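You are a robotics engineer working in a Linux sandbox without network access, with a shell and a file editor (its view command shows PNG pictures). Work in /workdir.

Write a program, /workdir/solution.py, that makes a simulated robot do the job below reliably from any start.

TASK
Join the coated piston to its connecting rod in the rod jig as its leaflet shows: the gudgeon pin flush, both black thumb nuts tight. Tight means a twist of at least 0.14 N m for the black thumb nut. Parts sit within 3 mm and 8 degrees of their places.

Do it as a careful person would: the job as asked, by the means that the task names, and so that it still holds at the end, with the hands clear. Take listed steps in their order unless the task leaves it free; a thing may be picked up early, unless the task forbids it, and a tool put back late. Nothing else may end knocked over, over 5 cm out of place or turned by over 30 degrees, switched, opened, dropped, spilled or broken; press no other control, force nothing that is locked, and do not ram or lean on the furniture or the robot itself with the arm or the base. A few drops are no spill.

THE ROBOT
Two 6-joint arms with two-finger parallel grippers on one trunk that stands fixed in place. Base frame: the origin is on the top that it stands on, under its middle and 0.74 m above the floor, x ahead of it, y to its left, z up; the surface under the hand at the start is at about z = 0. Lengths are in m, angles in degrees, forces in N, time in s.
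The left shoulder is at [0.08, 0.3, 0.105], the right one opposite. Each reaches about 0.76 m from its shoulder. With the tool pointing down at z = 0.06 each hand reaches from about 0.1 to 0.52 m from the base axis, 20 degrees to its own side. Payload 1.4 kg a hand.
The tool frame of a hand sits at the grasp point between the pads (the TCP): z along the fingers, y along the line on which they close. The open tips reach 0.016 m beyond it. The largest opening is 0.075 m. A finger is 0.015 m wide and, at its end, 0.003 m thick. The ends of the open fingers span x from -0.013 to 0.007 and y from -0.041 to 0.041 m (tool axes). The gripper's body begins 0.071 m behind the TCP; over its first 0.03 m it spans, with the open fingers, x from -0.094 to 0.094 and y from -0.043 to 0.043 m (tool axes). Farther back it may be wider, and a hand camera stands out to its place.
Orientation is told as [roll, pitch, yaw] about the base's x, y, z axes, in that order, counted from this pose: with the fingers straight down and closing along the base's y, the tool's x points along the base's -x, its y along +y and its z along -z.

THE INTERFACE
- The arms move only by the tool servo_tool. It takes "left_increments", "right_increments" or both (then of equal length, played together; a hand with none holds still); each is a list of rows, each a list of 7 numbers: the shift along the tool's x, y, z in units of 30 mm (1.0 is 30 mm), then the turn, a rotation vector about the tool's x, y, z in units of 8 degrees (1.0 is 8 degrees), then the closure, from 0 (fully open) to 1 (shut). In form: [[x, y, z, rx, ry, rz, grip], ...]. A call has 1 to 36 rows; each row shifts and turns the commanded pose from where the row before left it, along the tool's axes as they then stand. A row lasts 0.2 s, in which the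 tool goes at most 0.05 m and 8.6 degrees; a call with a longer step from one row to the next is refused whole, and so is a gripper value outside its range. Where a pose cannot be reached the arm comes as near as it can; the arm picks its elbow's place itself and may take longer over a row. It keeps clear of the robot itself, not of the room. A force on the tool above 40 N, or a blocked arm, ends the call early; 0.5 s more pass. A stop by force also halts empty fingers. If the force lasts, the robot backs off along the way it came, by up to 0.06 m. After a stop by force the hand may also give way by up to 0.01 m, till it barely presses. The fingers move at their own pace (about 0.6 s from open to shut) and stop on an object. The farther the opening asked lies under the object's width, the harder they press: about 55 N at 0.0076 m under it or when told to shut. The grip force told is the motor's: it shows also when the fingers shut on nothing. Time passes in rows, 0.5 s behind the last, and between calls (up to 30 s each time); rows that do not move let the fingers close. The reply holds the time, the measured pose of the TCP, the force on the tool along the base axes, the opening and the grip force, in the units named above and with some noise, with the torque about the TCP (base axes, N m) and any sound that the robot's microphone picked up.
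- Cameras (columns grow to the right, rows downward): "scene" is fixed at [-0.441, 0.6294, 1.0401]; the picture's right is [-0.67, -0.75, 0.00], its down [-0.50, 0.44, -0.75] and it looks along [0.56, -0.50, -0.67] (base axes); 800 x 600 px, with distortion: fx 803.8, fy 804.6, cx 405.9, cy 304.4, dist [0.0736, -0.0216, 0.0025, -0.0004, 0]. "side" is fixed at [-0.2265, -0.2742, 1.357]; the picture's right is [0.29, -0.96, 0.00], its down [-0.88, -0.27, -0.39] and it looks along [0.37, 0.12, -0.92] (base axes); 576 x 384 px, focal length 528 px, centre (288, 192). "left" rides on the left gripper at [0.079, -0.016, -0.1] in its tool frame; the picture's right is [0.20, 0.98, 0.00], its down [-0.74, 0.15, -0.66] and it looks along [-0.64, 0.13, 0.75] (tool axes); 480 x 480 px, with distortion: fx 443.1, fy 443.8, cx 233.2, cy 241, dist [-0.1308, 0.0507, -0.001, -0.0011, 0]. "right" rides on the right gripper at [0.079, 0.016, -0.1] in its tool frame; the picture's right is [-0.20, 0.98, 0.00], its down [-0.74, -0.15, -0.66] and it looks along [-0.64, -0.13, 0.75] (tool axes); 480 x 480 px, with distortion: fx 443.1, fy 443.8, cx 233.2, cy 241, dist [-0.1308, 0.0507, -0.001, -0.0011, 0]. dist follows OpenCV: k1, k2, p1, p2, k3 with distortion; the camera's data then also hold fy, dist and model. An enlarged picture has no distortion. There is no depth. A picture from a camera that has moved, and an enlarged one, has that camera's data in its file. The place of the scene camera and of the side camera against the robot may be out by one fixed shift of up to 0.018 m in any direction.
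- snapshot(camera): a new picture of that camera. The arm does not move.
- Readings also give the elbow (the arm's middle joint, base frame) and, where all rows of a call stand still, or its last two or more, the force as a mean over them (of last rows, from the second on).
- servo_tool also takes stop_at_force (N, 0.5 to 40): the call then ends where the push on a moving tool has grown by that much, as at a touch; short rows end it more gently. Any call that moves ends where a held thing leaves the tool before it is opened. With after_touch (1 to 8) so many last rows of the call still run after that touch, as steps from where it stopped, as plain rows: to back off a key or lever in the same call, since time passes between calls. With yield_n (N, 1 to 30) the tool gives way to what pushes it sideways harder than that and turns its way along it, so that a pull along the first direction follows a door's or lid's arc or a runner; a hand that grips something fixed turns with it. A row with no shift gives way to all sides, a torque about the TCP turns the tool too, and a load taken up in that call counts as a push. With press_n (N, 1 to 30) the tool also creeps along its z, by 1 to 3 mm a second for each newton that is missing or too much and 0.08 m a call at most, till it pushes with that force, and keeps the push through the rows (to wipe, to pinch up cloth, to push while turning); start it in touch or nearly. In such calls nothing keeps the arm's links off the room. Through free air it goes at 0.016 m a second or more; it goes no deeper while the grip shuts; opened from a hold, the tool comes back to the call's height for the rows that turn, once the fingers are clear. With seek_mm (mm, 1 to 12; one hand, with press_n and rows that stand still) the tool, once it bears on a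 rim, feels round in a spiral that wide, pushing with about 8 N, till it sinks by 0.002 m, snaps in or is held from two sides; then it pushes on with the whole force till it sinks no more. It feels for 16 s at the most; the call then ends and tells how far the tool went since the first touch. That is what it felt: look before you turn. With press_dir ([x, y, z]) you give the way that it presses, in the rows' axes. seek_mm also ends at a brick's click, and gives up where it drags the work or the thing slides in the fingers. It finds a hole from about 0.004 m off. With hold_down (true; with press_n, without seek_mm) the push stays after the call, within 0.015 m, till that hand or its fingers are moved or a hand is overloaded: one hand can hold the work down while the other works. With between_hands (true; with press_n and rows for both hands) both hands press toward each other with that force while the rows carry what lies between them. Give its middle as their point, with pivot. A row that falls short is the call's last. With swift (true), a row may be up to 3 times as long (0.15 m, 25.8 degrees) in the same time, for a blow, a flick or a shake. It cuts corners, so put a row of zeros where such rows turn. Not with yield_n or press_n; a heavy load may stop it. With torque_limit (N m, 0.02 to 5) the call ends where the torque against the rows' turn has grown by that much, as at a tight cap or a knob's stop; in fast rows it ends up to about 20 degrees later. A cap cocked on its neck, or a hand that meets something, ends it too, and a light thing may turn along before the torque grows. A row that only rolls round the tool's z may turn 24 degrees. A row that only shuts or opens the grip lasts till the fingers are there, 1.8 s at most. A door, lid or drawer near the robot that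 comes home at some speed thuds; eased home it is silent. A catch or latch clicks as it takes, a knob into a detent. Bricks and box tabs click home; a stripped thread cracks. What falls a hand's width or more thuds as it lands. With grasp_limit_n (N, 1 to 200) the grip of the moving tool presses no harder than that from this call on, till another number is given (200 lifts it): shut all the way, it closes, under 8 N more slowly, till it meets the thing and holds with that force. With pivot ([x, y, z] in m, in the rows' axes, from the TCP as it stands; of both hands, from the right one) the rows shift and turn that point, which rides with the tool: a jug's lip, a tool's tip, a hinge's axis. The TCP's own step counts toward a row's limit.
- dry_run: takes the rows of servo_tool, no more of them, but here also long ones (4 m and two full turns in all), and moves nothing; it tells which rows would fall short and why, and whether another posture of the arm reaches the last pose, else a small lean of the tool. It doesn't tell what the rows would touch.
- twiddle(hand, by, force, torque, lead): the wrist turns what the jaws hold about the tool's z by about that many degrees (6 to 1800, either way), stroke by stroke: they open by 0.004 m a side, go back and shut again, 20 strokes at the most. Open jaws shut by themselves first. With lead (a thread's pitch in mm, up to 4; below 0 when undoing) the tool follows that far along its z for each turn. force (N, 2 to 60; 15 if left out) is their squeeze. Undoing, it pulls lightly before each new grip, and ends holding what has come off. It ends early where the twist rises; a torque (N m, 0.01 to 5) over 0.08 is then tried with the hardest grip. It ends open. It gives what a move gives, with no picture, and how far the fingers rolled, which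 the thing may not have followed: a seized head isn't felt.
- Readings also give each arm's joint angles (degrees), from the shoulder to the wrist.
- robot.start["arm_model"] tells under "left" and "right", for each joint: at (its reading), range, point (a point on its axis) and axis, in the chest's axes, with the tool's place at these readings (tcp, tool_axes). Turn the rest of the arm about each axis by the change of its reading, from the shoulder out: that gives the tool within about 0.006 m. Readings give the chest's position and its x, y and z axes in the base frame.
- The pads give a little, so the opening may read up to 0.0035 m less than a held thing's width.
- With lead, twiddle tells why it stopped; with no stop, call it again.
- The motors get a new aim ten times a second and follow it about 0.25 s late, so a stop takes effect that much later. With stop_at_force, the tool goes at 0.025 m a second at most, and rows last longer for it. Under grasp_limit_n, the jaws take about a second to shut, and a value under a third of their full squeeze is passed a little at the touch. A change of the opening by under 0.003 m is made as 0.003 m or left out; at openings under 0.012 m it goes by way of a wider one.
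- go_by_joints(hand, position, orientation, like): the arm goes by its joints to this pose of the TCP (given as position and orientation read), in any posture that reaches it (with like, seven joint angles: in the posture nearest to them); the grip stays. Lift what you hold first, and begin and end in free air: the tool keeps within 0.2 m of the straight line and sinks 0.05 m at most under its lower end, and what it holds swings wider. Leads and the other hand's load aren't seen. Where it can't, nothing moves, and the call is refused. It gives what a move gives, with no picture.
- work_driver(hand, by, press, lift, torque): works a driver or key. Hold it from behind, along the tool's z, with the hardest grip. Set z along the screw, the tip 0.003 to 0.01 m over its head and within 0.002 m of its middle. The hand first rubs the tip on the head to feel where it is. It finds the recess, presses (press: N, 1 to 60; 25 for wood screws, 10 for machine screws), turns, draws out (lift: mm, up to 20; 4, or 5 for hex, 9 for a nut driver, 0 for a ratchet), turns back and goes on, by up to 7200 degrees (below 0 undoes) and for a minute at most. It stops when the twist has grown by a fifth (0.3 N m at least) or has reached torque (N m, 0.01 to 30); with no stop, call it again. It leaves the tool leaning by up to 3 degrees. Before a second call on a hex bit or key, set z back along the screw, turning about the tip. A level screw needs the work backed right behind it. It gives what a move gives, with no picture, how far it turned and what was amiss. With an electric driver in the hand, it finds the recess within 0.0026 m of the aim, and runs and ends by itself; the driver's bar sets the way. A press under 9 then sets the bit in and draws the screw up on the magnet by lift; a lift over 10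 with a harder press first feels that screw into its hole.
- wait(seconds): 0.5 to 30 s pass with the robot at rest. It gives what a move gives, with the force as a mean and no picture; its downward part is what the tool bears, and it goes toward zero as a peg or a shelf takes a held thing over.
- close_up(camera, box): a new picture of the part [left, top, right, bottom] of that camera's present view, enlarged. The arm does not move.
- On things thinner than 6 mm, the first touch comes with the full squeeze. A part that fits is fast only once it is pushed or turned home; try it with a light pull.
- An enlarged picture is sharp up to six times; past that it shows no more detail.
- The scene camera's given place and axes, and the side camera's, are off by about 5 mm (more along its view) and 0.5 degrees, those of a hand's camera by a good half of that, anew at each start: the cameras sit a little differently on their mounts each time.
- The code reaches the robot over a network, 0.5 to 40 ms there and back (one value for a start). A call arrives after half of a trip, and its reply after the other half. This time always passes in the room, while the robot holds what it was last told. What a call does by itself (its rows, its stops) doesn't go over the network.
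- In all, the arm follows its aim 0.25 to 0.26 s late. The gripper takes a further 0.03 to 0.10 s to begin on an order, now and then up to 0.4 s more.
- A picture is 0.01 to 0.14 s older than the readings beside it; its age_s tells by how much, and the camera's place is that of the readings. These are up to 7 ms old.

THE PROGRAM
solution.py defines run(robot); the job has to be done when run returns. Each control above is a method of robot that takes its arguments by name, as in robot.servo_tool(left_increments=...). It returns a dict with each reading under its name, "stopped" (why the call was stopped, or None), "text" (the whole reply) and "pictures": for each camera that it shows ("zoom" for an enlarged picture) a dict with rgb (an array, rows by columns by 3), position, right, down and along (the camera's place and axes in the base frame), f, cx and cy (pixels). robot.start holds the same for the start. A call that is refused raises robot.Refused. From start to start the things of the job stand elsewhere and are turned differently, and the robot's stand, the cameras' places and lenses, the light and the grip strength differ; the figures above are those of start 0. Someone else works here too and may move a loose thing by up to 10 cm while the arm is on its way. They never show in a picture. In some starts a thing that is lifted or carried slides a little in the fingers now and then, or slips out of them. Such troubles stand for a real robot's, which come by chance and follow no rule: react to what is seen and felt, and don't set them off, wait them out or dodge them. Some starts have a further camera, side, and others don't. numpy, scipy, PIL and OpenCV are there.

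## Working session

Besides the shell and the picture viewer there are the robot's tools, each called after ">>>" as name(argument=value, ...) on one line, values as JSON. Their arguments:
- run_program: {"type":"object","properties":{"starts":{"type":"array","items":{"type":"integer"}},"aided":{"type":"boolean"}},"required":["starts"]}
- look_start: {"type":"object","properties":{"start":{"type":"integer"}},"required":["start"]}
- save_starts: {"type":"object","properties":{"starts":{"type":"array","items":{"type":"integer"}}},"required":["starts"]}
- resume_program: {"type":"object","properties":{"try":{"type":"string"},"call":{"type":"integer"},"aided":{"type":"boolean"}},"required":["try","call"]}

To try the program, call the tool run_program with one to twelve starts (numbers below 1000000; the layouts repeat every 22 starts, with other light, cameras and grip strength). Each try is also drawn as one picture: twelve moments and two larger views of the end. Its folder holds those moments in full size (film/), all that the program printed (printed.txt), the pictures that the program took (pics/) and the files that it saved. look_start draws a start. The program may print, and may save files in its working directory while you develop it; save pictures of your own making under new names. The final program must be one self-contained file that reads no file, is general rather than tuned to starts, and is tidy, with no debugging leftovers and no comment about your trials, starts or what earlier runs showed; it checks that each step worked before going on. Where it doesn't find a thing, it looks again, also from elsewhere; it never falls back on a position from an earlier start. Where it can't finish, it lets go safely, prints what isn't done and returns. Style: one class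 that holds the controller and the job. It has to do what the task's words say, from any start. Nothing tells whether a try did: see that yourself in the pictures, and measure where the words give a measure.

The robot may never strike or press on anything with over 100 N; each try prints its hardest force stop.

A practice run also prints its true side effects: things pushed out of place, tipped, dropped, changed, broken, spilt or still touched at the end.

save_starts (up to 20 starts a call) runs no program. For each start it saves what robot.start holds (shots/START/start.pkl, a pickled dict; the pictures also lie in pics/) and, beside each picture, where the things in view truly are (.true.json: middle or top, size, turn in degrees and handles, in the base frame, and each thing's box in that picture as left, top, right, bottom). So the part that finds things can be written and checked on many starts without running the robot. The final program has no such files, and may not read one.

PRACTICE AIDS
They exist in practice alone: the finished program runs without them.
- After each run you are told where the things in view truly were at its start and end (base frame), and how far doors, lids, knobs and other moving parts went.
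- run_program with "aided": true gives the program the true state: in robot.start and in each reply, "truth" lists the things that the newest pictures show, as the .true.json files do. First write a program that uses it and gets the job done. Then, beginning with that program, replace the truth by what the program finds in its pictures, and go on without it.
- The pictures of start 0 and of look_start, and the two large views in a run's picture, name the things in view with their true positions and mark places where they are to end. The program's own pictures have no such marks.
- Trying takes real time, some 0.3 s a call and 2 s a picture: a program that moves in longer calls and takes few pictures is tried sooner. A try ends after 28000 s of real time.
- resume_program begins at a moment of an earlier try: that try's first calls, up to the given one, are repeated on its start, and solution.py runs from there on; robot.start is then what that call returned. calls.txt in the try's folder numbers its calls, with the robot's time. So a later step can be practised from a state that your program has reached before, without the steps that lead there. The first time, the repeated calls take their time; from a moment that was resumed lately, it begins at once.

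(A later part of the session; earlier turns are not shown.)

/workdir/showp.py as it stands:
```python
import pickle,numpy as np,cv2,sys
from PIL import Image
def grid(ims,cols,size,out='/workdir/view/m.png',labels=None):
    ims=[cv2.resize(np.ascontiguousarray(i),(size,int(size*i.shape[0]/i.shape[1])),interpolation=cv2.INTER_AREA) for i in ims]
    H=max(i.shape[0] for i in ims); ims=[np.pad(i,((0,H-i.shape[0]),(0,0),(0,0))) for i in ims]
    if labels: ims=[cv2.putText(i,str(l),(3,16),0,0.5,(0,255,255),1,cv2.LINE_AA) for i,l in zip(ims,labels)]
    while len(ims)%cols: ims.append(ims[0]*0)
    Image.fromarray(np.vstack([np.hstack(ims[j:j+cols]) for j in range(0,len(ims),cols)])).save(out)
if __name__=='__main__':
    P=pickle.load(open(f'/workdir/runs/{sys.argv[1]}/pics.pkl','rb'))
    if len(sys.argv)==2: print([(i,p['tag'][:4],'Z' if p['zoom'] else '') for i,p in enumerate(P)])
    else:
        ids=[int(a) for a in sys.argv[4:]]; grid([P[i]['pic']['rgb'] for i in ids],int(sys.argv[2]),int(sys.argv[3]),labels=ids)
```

```bash
cd /workdir; sed -n 225,296p runs/049_start452290/log.txt | cut -c1-170; echo ....; sed -n 375,440p runs/049_start452290/log.txt | cut -c1-170
```

```text
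  bearings #144 r True  jig 61/468 2.5 
 watcher True az -169 el 58 d 299
  #145 l [ 0.10 -0.45  8.42 | 0.52  0.01 -0.38]  jig 75/405 0.1 rod 63/501 0.1
  #146 r [ 0.36 -0.47  8.27 | 0.46  0.03 -0.35]  jig 60/541 0.3 cup 67/58 6.6 pis 49/209 2.0 rod 51/346 1.1
  bearings #147 r True  jig 59/493 1.0 
 watcher True az -159 el 48 d 287
  #148 l [ 0.17 -0.64  8.46 | 0.47  0.20 -0.33]  jig 74/404 0.1 rod 64/514 0.1
  #149 r [ 0.33 -0.58  8.44 | 0.49  0.23 -0.77]  jig 63/595 0.1 cup 68/59 0.5 pis 52/238 3.3 rod 50/411 1.3
 thread piston 3.3
  settle False 8 3.7 -> [-0.62  0.48 -0.51 |-0.23  0.39  0.74] F [1.0, 0.0, -3.0]
  #150 l [ 0.69 -0.26  5.10 | 0.23 -0.37 -0.58]  jig 75/432 0.6 rod 65/503 0.1
  #151 r [ 0.95 -0.63  5.15 | 0.14 -0.39 -1.41]  jig 63/598 0.0 cup 69/59 0.7 pis 51/262 0.9 rod 47/391 0.5
  settle True 2 1.4 -> [-0.99  0.23  0.17 |-0.26 -0.01  1.01] F [0.3, 0.3, -1.9]
  #152 l [ 1.01 -0.39  4.93 | 0.27 -0.03 -0.92]  jig 74/430 0.3 rod 65/503 0.0
  #153 r [ 0.98 -0.34  4.97 | 0.26 -0.04 -1.26]  jig 63/605 0.0 cup 69/61 0.7 pis 51/244 0.3 rod 49/383 0.3
  settle True 1 4.3 -> [-0.32  0.15  0.53 |-0.60 -0.41  1.34] F [1.2, -0.2, -3.0]
  #154 l [ 0.32  0.10  0.05 | 0.54  0.40 -1.31]  jig 73/440 0.9 rod 64/493 0.1
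  #155 r [ 0.37 -0.00  0.12 | 0.58  0.40 -1.39]  jig 63/621 0.0 cup 68/64 0.2 pis 51/269 0.5 rod 47/355 0.2
 through
  grip left 67.0 -> 67.1 0.1
  #156 l [ 1.03  0.46  0.00 | 1.00 -0.96 -1.27]  jig 65/229 1.8 rod 63/361 2.4
  #157 r [ 1.05  0.06 -0.02 |-0.03 -0.86 -2.35]  jig 63/618 0.1 cup 67/61 0.5 pis 52/263 0.5 rod 48/396 0.9
  #158 l [ 0.89  0.30 -0.06 | 0.24 -0.75 -2.30]  jig 63/237 0.1 rod 63/358 1.0
  #159 r [ 0.81 -0.00 -0.03 |-0.08 -0.69 -2.24]  jig 63/620 0.1 cup 69/58 0.2 pis 52/241 0.3 rod 47/387 0.2
STEP rod True t 673.2 
     cup         [ 0.06 -0.21 -0.02 |-0.00  0.03  0.07]
     piston      [-0.22  0.13  0.00 |-0.09 -0.18  2.19]
     rod         [ 0.36  0.22 -0.03 |-0.15 -0.87 -0.04]
CHECKPOINT rod call 469 t 673.2 cpu 144
 open_up pin right 13.0 room 2.0 18s
PICK pin gudgeon pin right 15.1 at [ 282.61 -151.98   16.51] tilts [36, 41] tcp [ -4.01 -25.52   6.94] z [ 0.43  0.5  -0.75] x [ 0.25 -0.87 -0.43] way [-0. -1. -0.] cpu 1
  grip right 26.0 -> 24.9 0.0
  #160 r [-86.33 -93.11 -23.03 | 0.21  1.04 126.06]  jig 60/402 2.5 pin 68/229 4.1
  settle True 1 1.8 -> [ 1.03  0.51  0.85 | 0.09  0.06 -0.52] F [0.1, -0.6, -3.0]
  #161 r [-86.06 -92.92 -23.27 |-0.47  1.23 126.05]  jig 61/338 1.4 pin 72/224 1.3
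  settle True 4 3.3 -> [-0.23 -0.00  0.15 |-0.41 -0.58 -0.20] F [1.4, -0.1, -1.9]
  #162 r [-85.67 -92.56 -23.61 |-0.44  1.01 126.04]  jig 61/320 1.0 pin 74/225 0.3
  settle True 5 0.6 -> [-0.16 -0.26 -0.15 | 0.04 -0.41 -0.29] F [2.4, -0.4, -1.7]
  settle True 0 0.4 -> [-0.15 -0.27 -0.15 | 0.04 -0.41 -0.29] F [2.4, -0.4, -1.7]
  grip right 0.0 -> 15.2 38.3
  #163 r [-44.45 -62.24 18.65 |23.28 45.13 -50.22]  jig 52/861 1.6 pin 72/188 3.5
  #164 r [-1.77 -66.31 -2.30 | 0.12  0.93 -0.46]  jig 60/617 0.6 pin 69/184 0.7
  bearings #165 l True  jig 68/634 1.3 
 watcher True az 62 el 29 d 252
  #166 r [-1.04 -66.34 -1.77 |-0.07  0.83 -0.79]  jig 55/652 0.3 cup 45/32 3.5 pis 45/173 2.5 rod 59/93 1.1 pin 70/181 0.2
  #167 l [-0.73 -66.49 -1.67 |-0.18  0.72 -0.67]  jig 74/485 2.8 pis 55/328 1.2 rod 57/563 0.5 pin 58/43 7.3
  #168 r [ 0.31 -57.26 -0.77 |-0.25  0.30 -0.38]  jig 61/722 0.7 cup 50/43 0.2 pis 48/195 1.3 rod 59/99 1.1 pin 73/179 0.6
  #169 l [ 0.90 -57.11 -0.78 |-0.28  0.33  0.83]  jig 74/496 0.2 pis 57/402 1.1 rod 57/553 0.2
  settle True 1 4.2 -> [ 0.19 -0.27 -0.00 |-0.31 -0.63 -0.70] F [2.3, -0.5, -2.4]
  #170 r [-0.27 -52.88  0.02 | 0.27  0.73  0.70]  jig 61/792 0.2 cup 61/49 0.3 pis 45/205 0.7 rod 60/98 1.4 pin 73/180 0.2
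  #171 l [-0.27 -52.98  0.06 | 0.28  0.76  0.79]  jig 73/498 0.1 cup 60/44 1.0 pis 59/483 0.4 rod 59/552 0.2
  bearings #172 l True  jig 64/655 0.8 
 watcher True az 101 el 30 d 272
  #173 r [-0.15 -52.81  0.46 | 0.41  0.80  0.79]  jig 61/788 0.0 cup 58/51 0.3 pis 46/196 0.4 rod 62/102 0.7 pin 72/177 0.3
  #174 l [-0.20 -52.77  0.48 | 0.21  0.71  1.00]  jig 74/325 1.0 cup 69/80 0.6 pis 62/645 0.5 rod 57/613 0.5
 thread piston 48.20000000000001
  settle True 4 3.2 -> [-0.42 -0.22 -0.13 |-0.17 -0.97  0.27] F [2.4, -0.5, -0.8]
  #175 r [ 0.68 -49.83 -0.12 | 0.12  0.95 -0.31]  jig 62/751 0.7 cup 66/69 0.5 pis 44/222 0.6 rod 59/104 1.0 pin 72/182 0.2
  #176 l [ 0.68 -49.82 -0.12 | 0.12  0.95 -0.27]  jig 74/330 0.1 cup 72/93 0.2 pis 62/673 0.1 rod 57/596 0.1
  settle True 5 4.1 -> [-0.25  0.71 -0.43 | 0.02 -0.65 -0.07] F [2.0, -0.4, -0.8]
  #177 r [ 0.30 -46.40  0.37 |-0.10  0.61  0.06]  jig 62/781 0.1 cup 62/77 0.2 !pis 40/225 0.1 rod 62/102 1.2 pin 70/180 0.2
  #178 l [ 0.22 -46.52  0.40 |-0.10  0.61  0.06]  jig 74/336 0.4 cup 72/94 0.7 pis 62/686 0.2 rod 56/592 0.2
 through
  settle True 2 4.0 -> [-0.31  0.83 -0.44 |-0.54 -0.63 -0.60] F [3.2, -0.1, -1.0]
  #179 r [ 0.31 -43.60  0.50 | 0.59  0.60  0.67]  jig 64/819 0.5 cup 61/77 0.3 !pis 41/235 0.6 rod 64/103 0.8 pin 72/175 0.7
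  #180 l [ 0.37 -43.75  0.54 | 0.57  0.60  0.71]  jig 73/350 0.1 cup 73/108 0.3 pis 63/719 0.2 rod 57/579 0.2
  settle True 1 4.1 -> [-0.48 -0.16 -0.83 | 0.00 -0.15 -0.43] F [1.5, 0.6, -0.7]
  #181 r [ 0.24 -39.08  0.84 | 0.18  0.22  1.47]  jig 64/794 0.5 cup 65/84 0.4 pis 43/258 1.5 rod 63/103 1.0 pin 72/167 0.3
  #182 l [ 0.21 -38.93  0.78 | 0.19  0.23  0.80]  jig 72/365 0.4 cup 75/119 0.6 pis 63/745 0.4 rod 57/576 0.2
  settle True 1 4.1 -> [-0.06  0.07 -0.67 | 0.48  0.13 -0.22] F [0.2, -0.6, -2.4]
  #183 r [ 0.08 -35.01  0.78 |-0.38 -0.23  0.47]  jig 65/770 0.5 cup 63/91 0.3 pis 44/271 0.5 rod 61/107 4.9 pin 72/170 0.3
  #184 l [ 0.19 -35.09  0.79 |-0.38 -0.22  0.26]  jig 73/387 0.1 cup 74/135 0.2 pis 65/789 0.4 rod 56/563 0.1
....
  bearings #231 r True  jig 57/304 0.4 AFTER jig 58/469 0.2 cup 60/36 0.6 !pis 35/497 2.5 !rod 41/98 1.0
  #232 r [ 0.27 -53.18  0.43 | 0.33  0.61 -0.13]  jig 60/466 2.4 cup 63/40 0.1 !pis 38/584 8.8 rod 42/100 1.5 pin* 44/139 1.5
 thread piston 48.20000000000001
  settle True 9 3.5 -> [ 0.22 -0.05 -0.06 |-0.01 -0.54 -0.17] F [0.1, 1.7, -1.0]
  #233 l [-0.26 -49.52  0.13 | 0.04  0.56  0.22]  jig 76/171 0.2 pin 67/36 0.6
  #234 r [-0.33 -49.29  0.34 |-0.12  0.52  0.36]  jig 59/474 0.5 cup 63/41 0.4 !pis 34/471 2.8 rod 42/104 1.1 pin* 42/142 0.9
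  settle True 8 3.5 -> [-0.14 -0.22  0.20 |-0.76 -1.13 -0.43] F [-0.7, 3.9, -2.9]
  #235 l [-0.10 -46.01 -0.48 | 0.75  1.10  0.49]  jig 70/196 1.4
  #236 r [ 1.66 -47.42 -0.94 | 0.82  1.18  0.93]  jig 56/476 0.3 cup 68/39 0.5 pis 59/489 2.5 rod 50/94 0.6 pin* 41/87 1.0
  settle True 4 3.1 -> [-0.07 -0.32  0.10 |-0.21 -2.65 -0.30] F [0.5, 0.0, -1.2]
  #237 l [ 0.07 -49.19 -0.16 | 0.38  2.67  0.34]  jig 74/184 1.0 pin 66/32 0.3
  #238 r [-0.02 -48.99  0.01 | 0.23  2.57  0.34]  jig 57/467 0.3 cup 71/67 2.9 pis 56/504 0.4 rod 49/93 0.6 pin* 43/95 0.8
  settle True 4 3.5 -> [ 0.37  0.17 -0.22 |-0.62 -2.56 -0.51] F [-2.7, 5.4, -2.4]
  #239 l [-0.34 -46.35  0.35 | 0.68  2.58  0.44]  jig 69/217 0.9
  #240 r [-0.39 -47.29  0.18 | 0.74  2.58  0.33]  jig 55/471 0.2 cup 55/45 3.4 pis 59/516 0.9 rod 50/104 2.2 !pin* 41/61 9.7
  settle True 15 3.2 -> [ 0.05  0.26 -0.02 | 0.27 -2.68 -0.28] F [-0.7, 0.6, -1.0]
  #241 l [ 0.84 -49.70  0.94 |-0.13  2.67  0.36]  jig 72/195 1.6 pin 66/26 0.6
  #242 r [ 0.87 -49.67  0.94 |-0.12  2.68  0.42]  jig 58/476 0.4 cup 66/55 0.3 pis 57/492 0.2 rod 52/92 1.2 !pin* 43/70 4.2
  settle False 8 4.1 -> [ 0.17  0.16  0.97 |-0.00 -2.66 -0.55] F [1.1, -5.9, -0.5]
  #243 l [ 0.74 -45.97 -0.22 | 0.03  2.60  0.71]  jig 64/247 0.4 rod 56/75 3.5
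  #244 r [ 0.73 -45.99 -0.22 | 0.03  2.60  0.73]  jig 57/494 0.1 cup 56/46 2.1 !pis 31/472 3.0 rod 53/121 1.8 !pin* 41/36 5.3
 through
  settle False 1 4.3 -> [-1.19  2.48  0.69 |-0.29 -2.96 -0.73] F [0.8, -8.2, -0.2]
  #245 l [ 0.93 -44.49 -0.72 | 0.36  2.93  0.78]  jig 61/258 0.2 rod 52/135 3.9
  #246 r [-0.81 -42.72 -0.13 | 0.36  3.02  0.64]  jig 57/499 0.1 cup 49/45 0.2 pis 56/474 1.9 rod 46/129 0.5 pin 46/11 17.0
  settle False 1 4.4 -> [ 0.65  2.68  0.50 |-0.46 -3.24 -0.73] F [-1.2, 4.2, -2.3]
  #247 l [-0.82 -41.28 -0.03 | 0.34  3.12  1.07]  jig 62/276 1.3 rod 52/152 3.6
  #248 r [-0.91 -41.30 -0.03 | 0.35  3.13  0.97]  jig 58/482 0.1 cup 53/25 0.8 pis 56/460 0.1 rod 55/151 2.3
  settle False 3 4.4 -> [ 0.54  2.85 -0.15 |-0.18 -3.44 -0.90] F [0.0, -1.4, 0.0]
  #249 l [-0.57 -40.14  0.02 | 0.22  3.43  1.07]  jig 62/295 0.5 rod 51/158 3.0
  #250 r [-0.93 -40.21 -0.01 | 0.03  3.40  0.63]  jig 55/488 0.2 cup 50/28 0.7 pis 56/457 0.6 rod 55/162 0.3 pin 49/17 6.2
  settle False 8 4.5 -> [ 0.03  0.89 -0.77 |-0.51 -3.63 -0.88] F [1.4, -7.0, 0.3]
  #251 l [-0.15 -36.20  0.68 | 0.93  3.88  0.64]  jig 55/354 0.4 pis 65/84 1.2 rod 52/190 1.7
  #252 r [-0.95 -36.39  0.81 | 1.02  3.86  0.71]  jig 59/460 0.1 cup 56/41 2.5 pis 58/437 0.9 rod 57/184 0.9
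  settle False 4 4.7 -> [-0.14  2.41  0.17 |-0.55 -2.50 -0.66] F [-0.8, -3.8, -0.7]
  #253 l [-0.23 -35.01  0.09 | 0.77  2.63  0.51]  jig 57/361 0.5 pis 67/101 2.5 rod 54/188 3.3
  #254 r [-0.47 -35.08  0.14 | 0.79  2.60  0.38]  jig 60/454 0.2 cup 66/48 3.4 pis 57/444 0.3 rod 57/184 0.3
  settle False 1 4.3 -> [ 0.28  3.62  0.06 |-0.47 -2.85 -0.56] F [-1.9, 2.9, -2.4]
  SHOVE [0.4  0.09 0.31 1.7  0.81 0.01] left [ 1.94 -1.09 -0.50 | 0.17 -0.38 -0.11] F [0.1, -3.6, 0.9]
  #255 l [-1.39 -30.82  0.15 |-0.05  0.67  0.52]  jig 58/412 0.6 pis 61/174 1.2 rod 57/198 2.9
  #256 r [-1.06 -31.25 -0.12 |-0.02  0.65  0.48]  jig 60/438 0.2 cup 69/45 1.3 pis 57/486 0.8 rod 59/231 0.7
  settle False 8 4.2 -> [ 0.29  3.16  0.16 | 0.05  0.10 -0.79] F [-2.5, 6.3, -3.5]
  SHOVE [0.39 0.09 0.32 1.63 0.86 0.02] left [ 0.49  2.41 -0.12 | 0.72  0.17 -0.14] F [-1.5, 4.3, -3.0]
  #257 l [-0.45 -30.19 -0.49 |-0.64 -0.10  0.90]  jig 59/424 0.7 pis 64/204 1.5 rod 58/220 1.1
  #258 r [-0.38 -30.10 -0.55 |-0.65 -0.08  0.13]  jig 57/444 0.2 cup 69/47 1.2 pis 56/477 0.6 rod 58/230 0.7
  settle False 7 4.1 -> [ 0.35  3.92  0.35 | 0.87  0.47 -0.12] F [-0.5, -0.5, -2.1]
  SHOVE [0.4  0.09 0.33 1.63 0.9  0.01] left [ 0.48  3.70 -0.16 | 0.97 -0.01  0.30] F [-0.9, -1.3, -2.7]
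  settle False 8 1.9 -> [ 0.23  0.18  0.27 | 0.71 -0.75  0.35] F [-0.5, -1.0, -2.1]
  #259 l [-0.13 -30.37 -0.53 |-0.72  0.71  0.75]  jig 59/413 0.6 pis 65/189 1.5 rod 57/208 1.3
  #260 r [-0.55 -29.99 -0.23 |-0.72  0.71 -0.03]  jig 60/440 0.4 cup 68/78 2.1 pis 57/447 0.8 rod 57/237 0.5
  settle False 8 4.1 -> [ 0.44  2.75  0.44 | 0.51 -0.28 -0.15] F [-1.4, 1.1, -0.9]
  #261 l [-0.49 -29.71 -0.27 |-0.51  0.34  0.82]  jig 59/420 0.4 pis 63/207 1.0 rod 58/225 1.7
  #262 r [-0.55 -29.91 -0.32 |-0.49  0.31  0.48]  jig 60/432 0.1 cup 70/50 0.9 pis 55/482 0.4 rod 59/230 0.5
  settle False 8 4.1 -> [ 0.38  3.89  0.20 | 0.41  2.49 -0.73] F [0.4, -3.5, -0.8]
  SHOVE [0.79 0.18 0.66 3.15 1.82 0.02] left [ 0.19  3.63 -0.11 | 0.77  0.35  0.05] F [-0.1, 0.6, -2.4]
  settle False 1 2.5 -> [ 1.10  0.32  0.68 | 1.10 -0.38  0.39] F [-0.1, -1.0, -1.4]
  #263 l [-0.42 -30.70 -0.01 |-1.16  0.30 -0.36]  jig 58/410 0.4 pis 64/191 1.0 rod 58/222 1.2
  #264 r [-0.32 -30.42 -0.03 |-1.15  0.38 -0.92]  jig 61/438 0.0 cup 69/43 0.3 pis 58/435 0.6 rod 59/239 0.6
  settle False 1 4.3 -> [ 0.76  2.75  1.74 | 1.10 -0.02  0.65] F [-1.3, 3.9, -1.9]
  #265 l [-0.01 -29.77 -0.57 |-1.01  0.13 -0.53]  jig 59/418 0.5 pis 64/214 0.5 rod 58/232 0.8
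  #266 r [-0.23 -29.75 -0.47 |-1.01  0.11 -0.84]  jig 60/435 0.2 cup 69/66 0.3 pis 59/450 0.3 rod 60/237 0.6
  settle False 8 4.1 -> [ 0.29  3.68  0.29 | 1.27  1.22  0.48] F [-0.5, -2.0, -1.6]
  SHOVE [1.19 0.28 1.   4.82 2.77 0.04] left [ 0.91 -2.35 -0.26 | 0.25 -0.65 -0.53] F [1.0, -1.7, -0.6]
  #267 l [-0.61 -22.69  0.03 |-0.25  0.76  1.39]  jig 59/485 0.8 pis 63/315 1.0 rod 62/266 1.0
  #268 r [-0.64 -22.63  0.08 |-0.29  0.76  0.53]  jig 57/459 0.2 cup 69/45 0.3 pis 57/395 0.6 rod 57/286 1.1
  settle True 7 2.8 -> [ 0.07  1.80 -0.25 | 0.16 -0.18 -0.63] F [-1.2, 2.9, -1.9]
```

```bash
cd /workdir; python off.py 49 4 360 452290:184,188,196,198,202,204,218,222,228,240,250,260 -p
```

```text
(no output)
```

View /workdir/view/m.png

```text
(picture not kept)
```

```bash
cd /workdir; sed -n 262,510p src/i_hands.py
```

```text
    def find_load(self, hand):
        """Looks for the held part farther off, where it may have slid and swung to; tells whether it was there."""
        arm, part, tips = self.arms[hand], self.arms[hand].load, self.tool(hand) @ frame(EZ * FINGER[0][0] * MM)
        view = self.picture(hand, carry(part.pose, part.shape.middle), 2 * part.shape.radius + 0.07)
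        held, shifts = inverse(tips) @ part.pose, np.array(list(product((-8, 0, 8), [0], (0, 8, 16, 24)))) * MM
        slides = [frame(shift) @ turned(EY, angle) for shift, angle in product(shifts, (-15, 0, 15))]
        best = search(view, part.shape, tips @ slides @ held, self.things(part), LEANING, 5 * MM, 6)[0]
        slide = inverse(tips) @ best.pose @ inverse(held)
        if best.score < LEAST_SCORE + 0.1 or angle_between(slide[:3, 1], EY) > 8:
            return False
        middle, turn = carry(held, part.shape.middle), turned(EY, rotation_vector(slide)[1] / DEG)
        slide = frame((carry(slide, middle) - carry(turn, middle)) * [1, 0, 1]) @ turn
        arm.hold = inverse(self.tool(hand)) @ tips @ slide @ held
        self.note(self.readings)
        self.unsettle(part, [2, 0.5, 2], [1, 4, 1], self.tool(hand)[:3, :3], anew=True)
        return True

    def release(self, hand, back=BACK_OFF):
        """Lets go of the load and backs off."""
        arm, part = self.arms[hand], self.arms[hand].load
        self.set_grip(hand, max(arm.width, arm.opening) + 2 * RELEASE_GAP)
        arm.load = None
        self.unsettle(part, [1, 1, 2], 2, anew=True)
        self.shift(hand, backed(self.tool(hand), back), 3 * MM, False)

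    def put_down(self, hand, pose):
        arm, part = self.arms[hand], self.arms[hand].load
        self.carry_to(hand, frame(EZ * LIFT) @ pose)
        for height in (12 * MM, 4 * MM):
            self.shift(hand, frame(EZ * height) @ pose @ inverse(arm.hold))
        self.settle(hand, pose @ inverse(arm.hold), pose[:3, 3], spread((3, 3, 0.8), 1.5), False, 8)
        if part.pose[2, 3] > pose[2, 3] + 8 * MM:
            raise Trouble('the %s was held up on its way down' % part.kind)
        self.release(hand)
        pose = tipped(part.kind, part.pose, KINDS[part.kind].rests + KINDS[part.kind].rare, 30)
        self.found(part, pose, carry(pose, part.shape.middle) + EZ)
        if not self.look_at(hand, part):
            raise Trouble('the %s did not stay where it was put' % part.kind)

    def lay_down(self, hand):
        """Puts the held part back where it lay, or else on a free spot, as gently as its hold allows."""
        arm, part, home = self.arms[hand], self.arms[hand].load, self.errand.stops[0].pose
        kind, obstacles, held = KINDS[part.kind], self.surroundings(part)[hand], [frame(axes=part.pose[:3, :3])]
        options = [(kind.rests, 0), (kind.rests, 5), (kind.rare, 0), (kind.rests, 15), (held, 0)]
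        spots = (frame(EZ * height * MM) @ pose for rests, height in options
                 for pose in islice(self.free_poses(part, rests), 40))
        for pose in chain([] if self.in_jig(part, home) else [home], spots):
            poses, opening = pose @ kind.alike, arm.width + 2 * RELEASE_GAP
            ratings = self.rate(hand, poses @ inverse(arm.hold), self.table_stop(pose), opening, obstacles, MM)
            if np.isfinite(ratings).any():
                return self.put_down(hand, poses[np.argmax(ratings)])
        raise Trouble('no spot was found for the %s' % part.kind)

    # ------------------------------------------------------------ bringing a part to its place

    def aim(self, hand, step, gap, mate=None):
        """The tool's pose that has the held part a gap short of its place."""
        return self.seat(step, gap, mate) @ inverse(self.arms[hand].hold)

    def gap(self, part, step, gate):
        """How far a part is short of its place."""
        seat = self.seat(step, 0, gate.mate)
        return (carry(part.pose, gate.point) - carry(seat, gate.point)) @ seat[:3, :3] @ step.place[:3, :3].T @ step.way

    def stand_ins(self, hand, tools):
        """An arm's bodies with its tool at each of some poses, and as it is."""
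        arm = self.arms[hand]
        postures = backward(arm.base, np.array([*tools, self.tool(hand)]))
        return [arm_bodies(hand, arm.base, joints, arm.opening) for joints in postures if np.isfinite(joints).all()]

    def post(self, hand, point, others, cost):
        """Brings a hand's camera, clear of some bodies, to that view of a point whose eye costs least, near by if it can."""
        arm = self.arms[hand]
        for distances in ((0.19, 0.3), (0.3, 0.42)):
            options = self.viewpoints(hand, point, distances, (0, 55), 8000, others)[:120]
            order = np.argsort([cost(eye) for eye in (forward(arm.base, options) @ arm.mount)[:, :3, 3]])
            if any(self.travel(hand, joints) and self.take_bearings(hand) for joints in options[order[:4]]):
                return True
        return False

    def post_watcher(self, hand, tools, part, pose, gate):
        """Brings the other hand's camera to where it adds most to what is known of how a part stands to a gate.

        The part will be at a pose then and the hand at the first of some poses, all of which the camera keeps clear of."""
        worker = self.stand_ins(hand, tools)
        shown, mates = (part.shape, pose), [(each.shape, each.pose) for each in self.placed.values()]
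        middle, point, scales = carry(pose, part.shape.middle), carry(pose, gate.point), self.scales(gate.fit)
        effects = self.thing_effects(part, point) - self.thing_effects(self.placed[gate.mate], point)
        known = np.linalg.inv(effects @ self.doubt @ effects.T + np.diag(0.2 * gate.fit ** 2))

        def cost(eye):
            view = imagined_view(eye, middle, 2 * part.shape.radius + 0.05)
            left = blur(view, [shown], worker[0] + mates, point) + blur(view, mates, worker[0] + [shown], point)
            return np.trace(scales @ np.linalg.inv(known + np.linalg.inv(left)) @ scales.T)

        return self.post(OTHER[hand], middle, sum(worker, [shown]), cost)

    def watch_gate(self, hand, step, gate):
        final = self.aim(hand, step, step.drop)
        tools = [self.aim(hand, step, gate.contact + HOVER), final, backed(final, step.back)]
        self.post_watcher(hand, tools, self.arms[hand].load, self.seat(step, gate.contact + HOVER), gate)
        self.follow(hand, False)

    def mates(self, part=None):
        return [each for each in self.placed.values() if each is not self.jig and each is not part]

    def watch(self, part, hands=HANDS):
        """Sights a part and those that are in place; tells whether a camera found it, or None if none could show it."""
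        found = [self.look_at(hand, part, self.mates(part)) for hand in hands]
        return max((each for each in found if each is not None), default=None)

    def inspect(self, part, gate):
        """Sights a part in the jig with both hands, each from where it sees most."""
        for hand in HANDS:
            self.post_watcher(hand, [], part, part.pose, gate)
        return self.watch(part)

    def jostle_mates(self, kept=0.95):
        for mate in self.mates():
            self.jostle(mate, kept)

    def follow(self, hand, touching):
        """Sights the held part and its mates again; where they may have touched, all of them may have moved."""
        arm, part = self.arms[hand], self.arms[hand].load
        self.unsettle(part, np.array([0.1, 0.03, 0.1]) * (1 + 2 * touching), 0.15 + 0.3 * touching, self.tool(hand)[:3, :3])
        if touching:
            self.jostle_mates()
        self.check_grip(hand)
        found = self.watch(part, [hand, OTHER[hand]])
        arm.misses = 0 if found else arm.misses + (found is not None)
        if arm.misses > 2:
            raise Trouble('the %s was lost from sight' % part.kind)

    def steer(self, hand, step, gate, gap, nudge=np.zeros(3)):
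        """The tool's goal for a gap, nudged aside where the fit is close, and where the gate's point is now."""
        aside = self.jig.pose[:3, :3] @ (nudge * gate.fit[:3] * (gate.fit[:3] < 0.75 * MM))
        return frame(aside) @ self.aim(hand, step, gap, gate.mate), carry(self.arms[hand].load.pose, gate.point)

    def inward(self, step):
        return -self.jig.pose[:3, :3] @ step.way

    def line_up(self, hand, step, gate, level, free, slack=1.0, nudge=np.zeros(3)):
        """Brings the held part to a level, its gap short of its place, and lines it up there as well as the arm can.

        Where a part sticks that is no longer in free air, it is eased off and pushed on harder, a little aside."""
        def off(gap, tolerance):
            return np.linalg.norm(self.error(hand, *self.steer(hand, step, gate, gap, nudge), tolerance))

        part, force, wiggle, tries = self.arms[hand].load, SHOVE, 0, 0
        loose = np.maximum(gate.fit, spread(1.2, 1.2)) if free else 2 * gate.fit
        for _ in range(25):
            gap = self.gap(part, step, gate)
            tries += abs(gap - level) < HOVER
            if off(level, slack * gate.fit) < 1.4 or tries > (7 if free else 3) or force > HARDEST_SHOVE:
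                return
            if (gap < gate.contact or not free) and off(gap, np.maximum(2 * loose, spread(5, 5))) > 1:
                raise Trouble('the %s has jammed' % step.name)
            if free and off(gap, loose) > 2.5 and gap > level + 3 * MM:
                self.settle(hand, *self.steer(hand, step, gate, gap), loose)
            elif free and gap > level + 6 * MM:
                self.shift(hand, self.aim(hand, step, max(gap - 0.03, level + 0.3 * (gap - level)), gate.mate), 3 * MM)
            else:
                goal = self.steer(hand, step, gate, max(level, gap - 4 * MM), nudge + wiggle)
                tolerance, wiggle = slack * gate.fit if gap < level + 4 * MM else loose, 0
                if not self.advance(hand, *goal, tolerance, free, self.inward(step), force * (not free)):
                    force, wiggle = force + SHOVE, NUDGES[force // SHOVE] * (not free)
                    self.settle(hand, *self.steer(hand, step, gate, gap + HOVER, nudge + wiggle), gate.fit, False, 8)
            self.follow(hand, not free)
            self.check_hold(hand, step)

    def thread(self, hand, step, gate, free):
        """Lines the held part up at a gate and leads it through; where it lands on the rim, tries again a little aside."""
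        part = self.arms[hand].load
        for nudge in NUDGES:
            self.line_up(hand, step, gate, gate.contact + HOVER, free, nudge=nudge)
            if self.gap(part, step, gate) > gate.contact + 3 * HOVER:
                break
            for force in [0] if free else [0, 2 * SHOVE]:
                goal = self.steer(hand, step, gate, gate.contact - 2 * ENTERED, nudge)
                self.advance(hand, *goal, 1.4 * gate.fit, False, self.inward(step), force)
                self.follow(hand, True)
                if self.gap(part, step, gate) < gate.contact - ENTERED:
                    return
            self.check_hold(hand, step)
        raise Trouble('the %s did not go in' % step.name)

    def approach(self, hand, step, gate, free):
        """Brings the held part near a gate, and sights it there from two sides."""
        self.watch_gate(hand, step, gate)
        if self.gap(self.arms[hand].load, step, gate) > gate.contact + 4 * HOVER:
            self.line_up(hand, step, gate, gate.contact + 3 * HOVER, free, 2.5)
        self.watch_gate(hand, step, gate)
        self.check_hold(hand, step)

    def set_in(self, hand, step):
        """Leads the held part through its gates and lets it go."""
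        part = self.arms[hand].load
        for gate in step.gates:
            self.approach(hand, step, gate, gate is step.gates[0])
            self.thread(hand, step, gate, gate is step.gates[0])
        self.line_up(hand, step, gate, step.drop, False, 2)
        if self.gap(part, step, gate) > step.drop + 2 * HOVER:
            raise Trouble('the %s did not go home' % step.name)
        if GUIDES.get(part.kind) == 'rod':
            self.line_up(hand, step, CENTRING, step.drop, False)
        self.release(hand, step.back)
        self.jostle_mates(0.8)
        if step.way[2]:
            part.pose = frame(EZ * (THREAD_START * (part.kind == 'nut') - self.gap(part, step, gate))) @ part.pose

    def sits(self, part, step):
        """Tells whether a part is in its place, as far as is known."""
        limits = np.where(step.gates[-1].fit > 5 * DEG, np.pi, spread(2, 4))
        return np.abs(self.scales(limits) @ gap_at(part.pose[:3, 3], part.pose, self.seat(step))).max() < 1

    def confirm(self, part, step):
        """Checks that a part sits in its place; in doubt, from other sides too. The pin has just been gauged."""
        seen = (part.kind == 'pin' or self.watch(part)) and self.sits(part, step)
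        if not seen and not (self.inspect(part, step.gates[-1]) and self.sits(part, step)):
            raise Trouble('the %s does not sit right' % step.name)
        part.place, self.placed[step.name], spot = step.place, part, part.pose[:3, 3]
        self.jostle(part, 0)
        part.pose[:3, 3] = spot
        self.watch(part)

    # ------------------------------------------------------------ the pin

    def post_gauger(self, hand, tools, step):
        """Brings the other hand's camera to where it sees all of its own end of the pin's bore, aslant."""
        worker, seat = self.stand_ins(hand, tools), self.seat(step)
        outward = seat[:3, 1] * (1 if hand == 'right' else -1)
        end = seat[:3, 3] + 26 * MM * outward
        screens = worker[0] + [(each.shape, each.pose) for each in self.placed.values()]

        def cost(eye):
            view = imagined_view(eye, end, 0.1)
            rim = carry(inverse(view.pose), end + 12 * MM * CIRCLE @ seat[:3, :3].T)
            covered = hidden(view, rim, front_triangles(view, screens)).mean()
            return abs(angle_between(eye - end, outward) - 52) + 100 * (covered + np.linalg.norm(eye - end))

        return self.post(OTHER[hand], end, sum(worker, []), cost)

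    def gauge(self, hand, part, step):
        """Finds where a nearly flush pin is in its bore, from its dark hole; tells whether a hand's camera showed that."""
        view, seat = self.enlarge(hand, part, self.mates(part)), self.seat(step)
        eye, gaps = carry(inverse(seat), view.pose[:3, 3]), np.linspace(-4.5, 4.5, 91) * MM
        ends = gaps[:, None, None] * step.way + np.sign(eye[1]) * PIN_END * MM * EY
        hole, face = (tones_at(view, carry(seat, ends + radius * MM * CIRCLE)) for radius in (3.8, 5.5))
```

```bash
cd /workdir; ls -d runs/04[2-9]_start* | wc -l; cat runs/04[2-9]_start*/printed.txt | grep "^At the\|^Not done\|^Giving" | sed 's/^At the [a-z ]*: //' | sort | uniq -c | sort -rn | head -50; echo; for d in runs/04[2-9]_start*; do grep "^At the" $d/printed.txt | sed 's/:.*//' | sort | uniq -c | sort -rn | head -1 | awk -v d=$d '{print $1, d, $4, $5}'; done | sort -rn | head -12
```

```text
96
     11 the shell is not in the hand.
     10 the hand was held up on its way to the pin.
      9 the nut is not in the hand.
      8 the shell is not where it was.
      8 the pin is not in the hand.
      8 the cup has slid in the fingers.
      7 the rod is not in the hand.
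      7 the piston is not where it was.
      7 a nut was not found.
      6 the cup is not where it was.
      5 the piston is not in the hand.
      5 the pin does not lie as it seemed to.
      4 the pin is not where it was.
      4 the hand was held up on its way to the cup.
      4 the gudgeon pin has jammed.
      4 the gudgeon pin did not go home.
      3 the pin was lost from sight.
      3 the nut is not where it was.
      3 the cap is not in the hand.
      3 a piston was not found.
      2 the spool is not where it was.
      2 the spool is not in the hand.
      2 the spool does not lie as it seemed to.
      2 the shell has slid in the fingers.
      2 the right hand found no way.
      2 the cap is not where it was.
      1 the rod has slid in the fingers.
      1 the rod does not sit right.
      1 the piston has jammed.
      1 the piston does not sit right.
      1 the piston did not stay where it was put.
      1 the pin did not stay where it was put.
      1 the nut does not lie as it seemed to.
      1 the nut did not stay where it was put.
      1 the hand was held up on its way to the spool.
      1 the hand was held up on its way to the rod.
      1 the hand was held up at the far nut.
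      1 the gudgeon pin does not sit right.
      1 Not done: near nut, far nut, gudgeon pin.
      1 Not done: gudgeon pin, lower shell, journal, upper shell, cap, near nut, far nut.
      1 Not done: cup, piston, rod, gudgeon pin, lower shell, journal, upper shell, cap, near nut, far nut.

9 runs/043_start1048 gudgeon pin
9 runs/043_start1045 near nut
9 runs/042_start21 cup 
6 runs/048_start463221 piston 
3 runs/047_start572505 upper shell
3 runs/047_start413964 lower shell
3 runs/046_start1082 upper shell
3 runs/046_start1078 gudgeon pin
2 runs/049_start93181 gudgeon pin
2 runs/049_start704827 piston 
2 runs/045_start1059 rod 
2 runs/044_start1049 gudgeon pin
```

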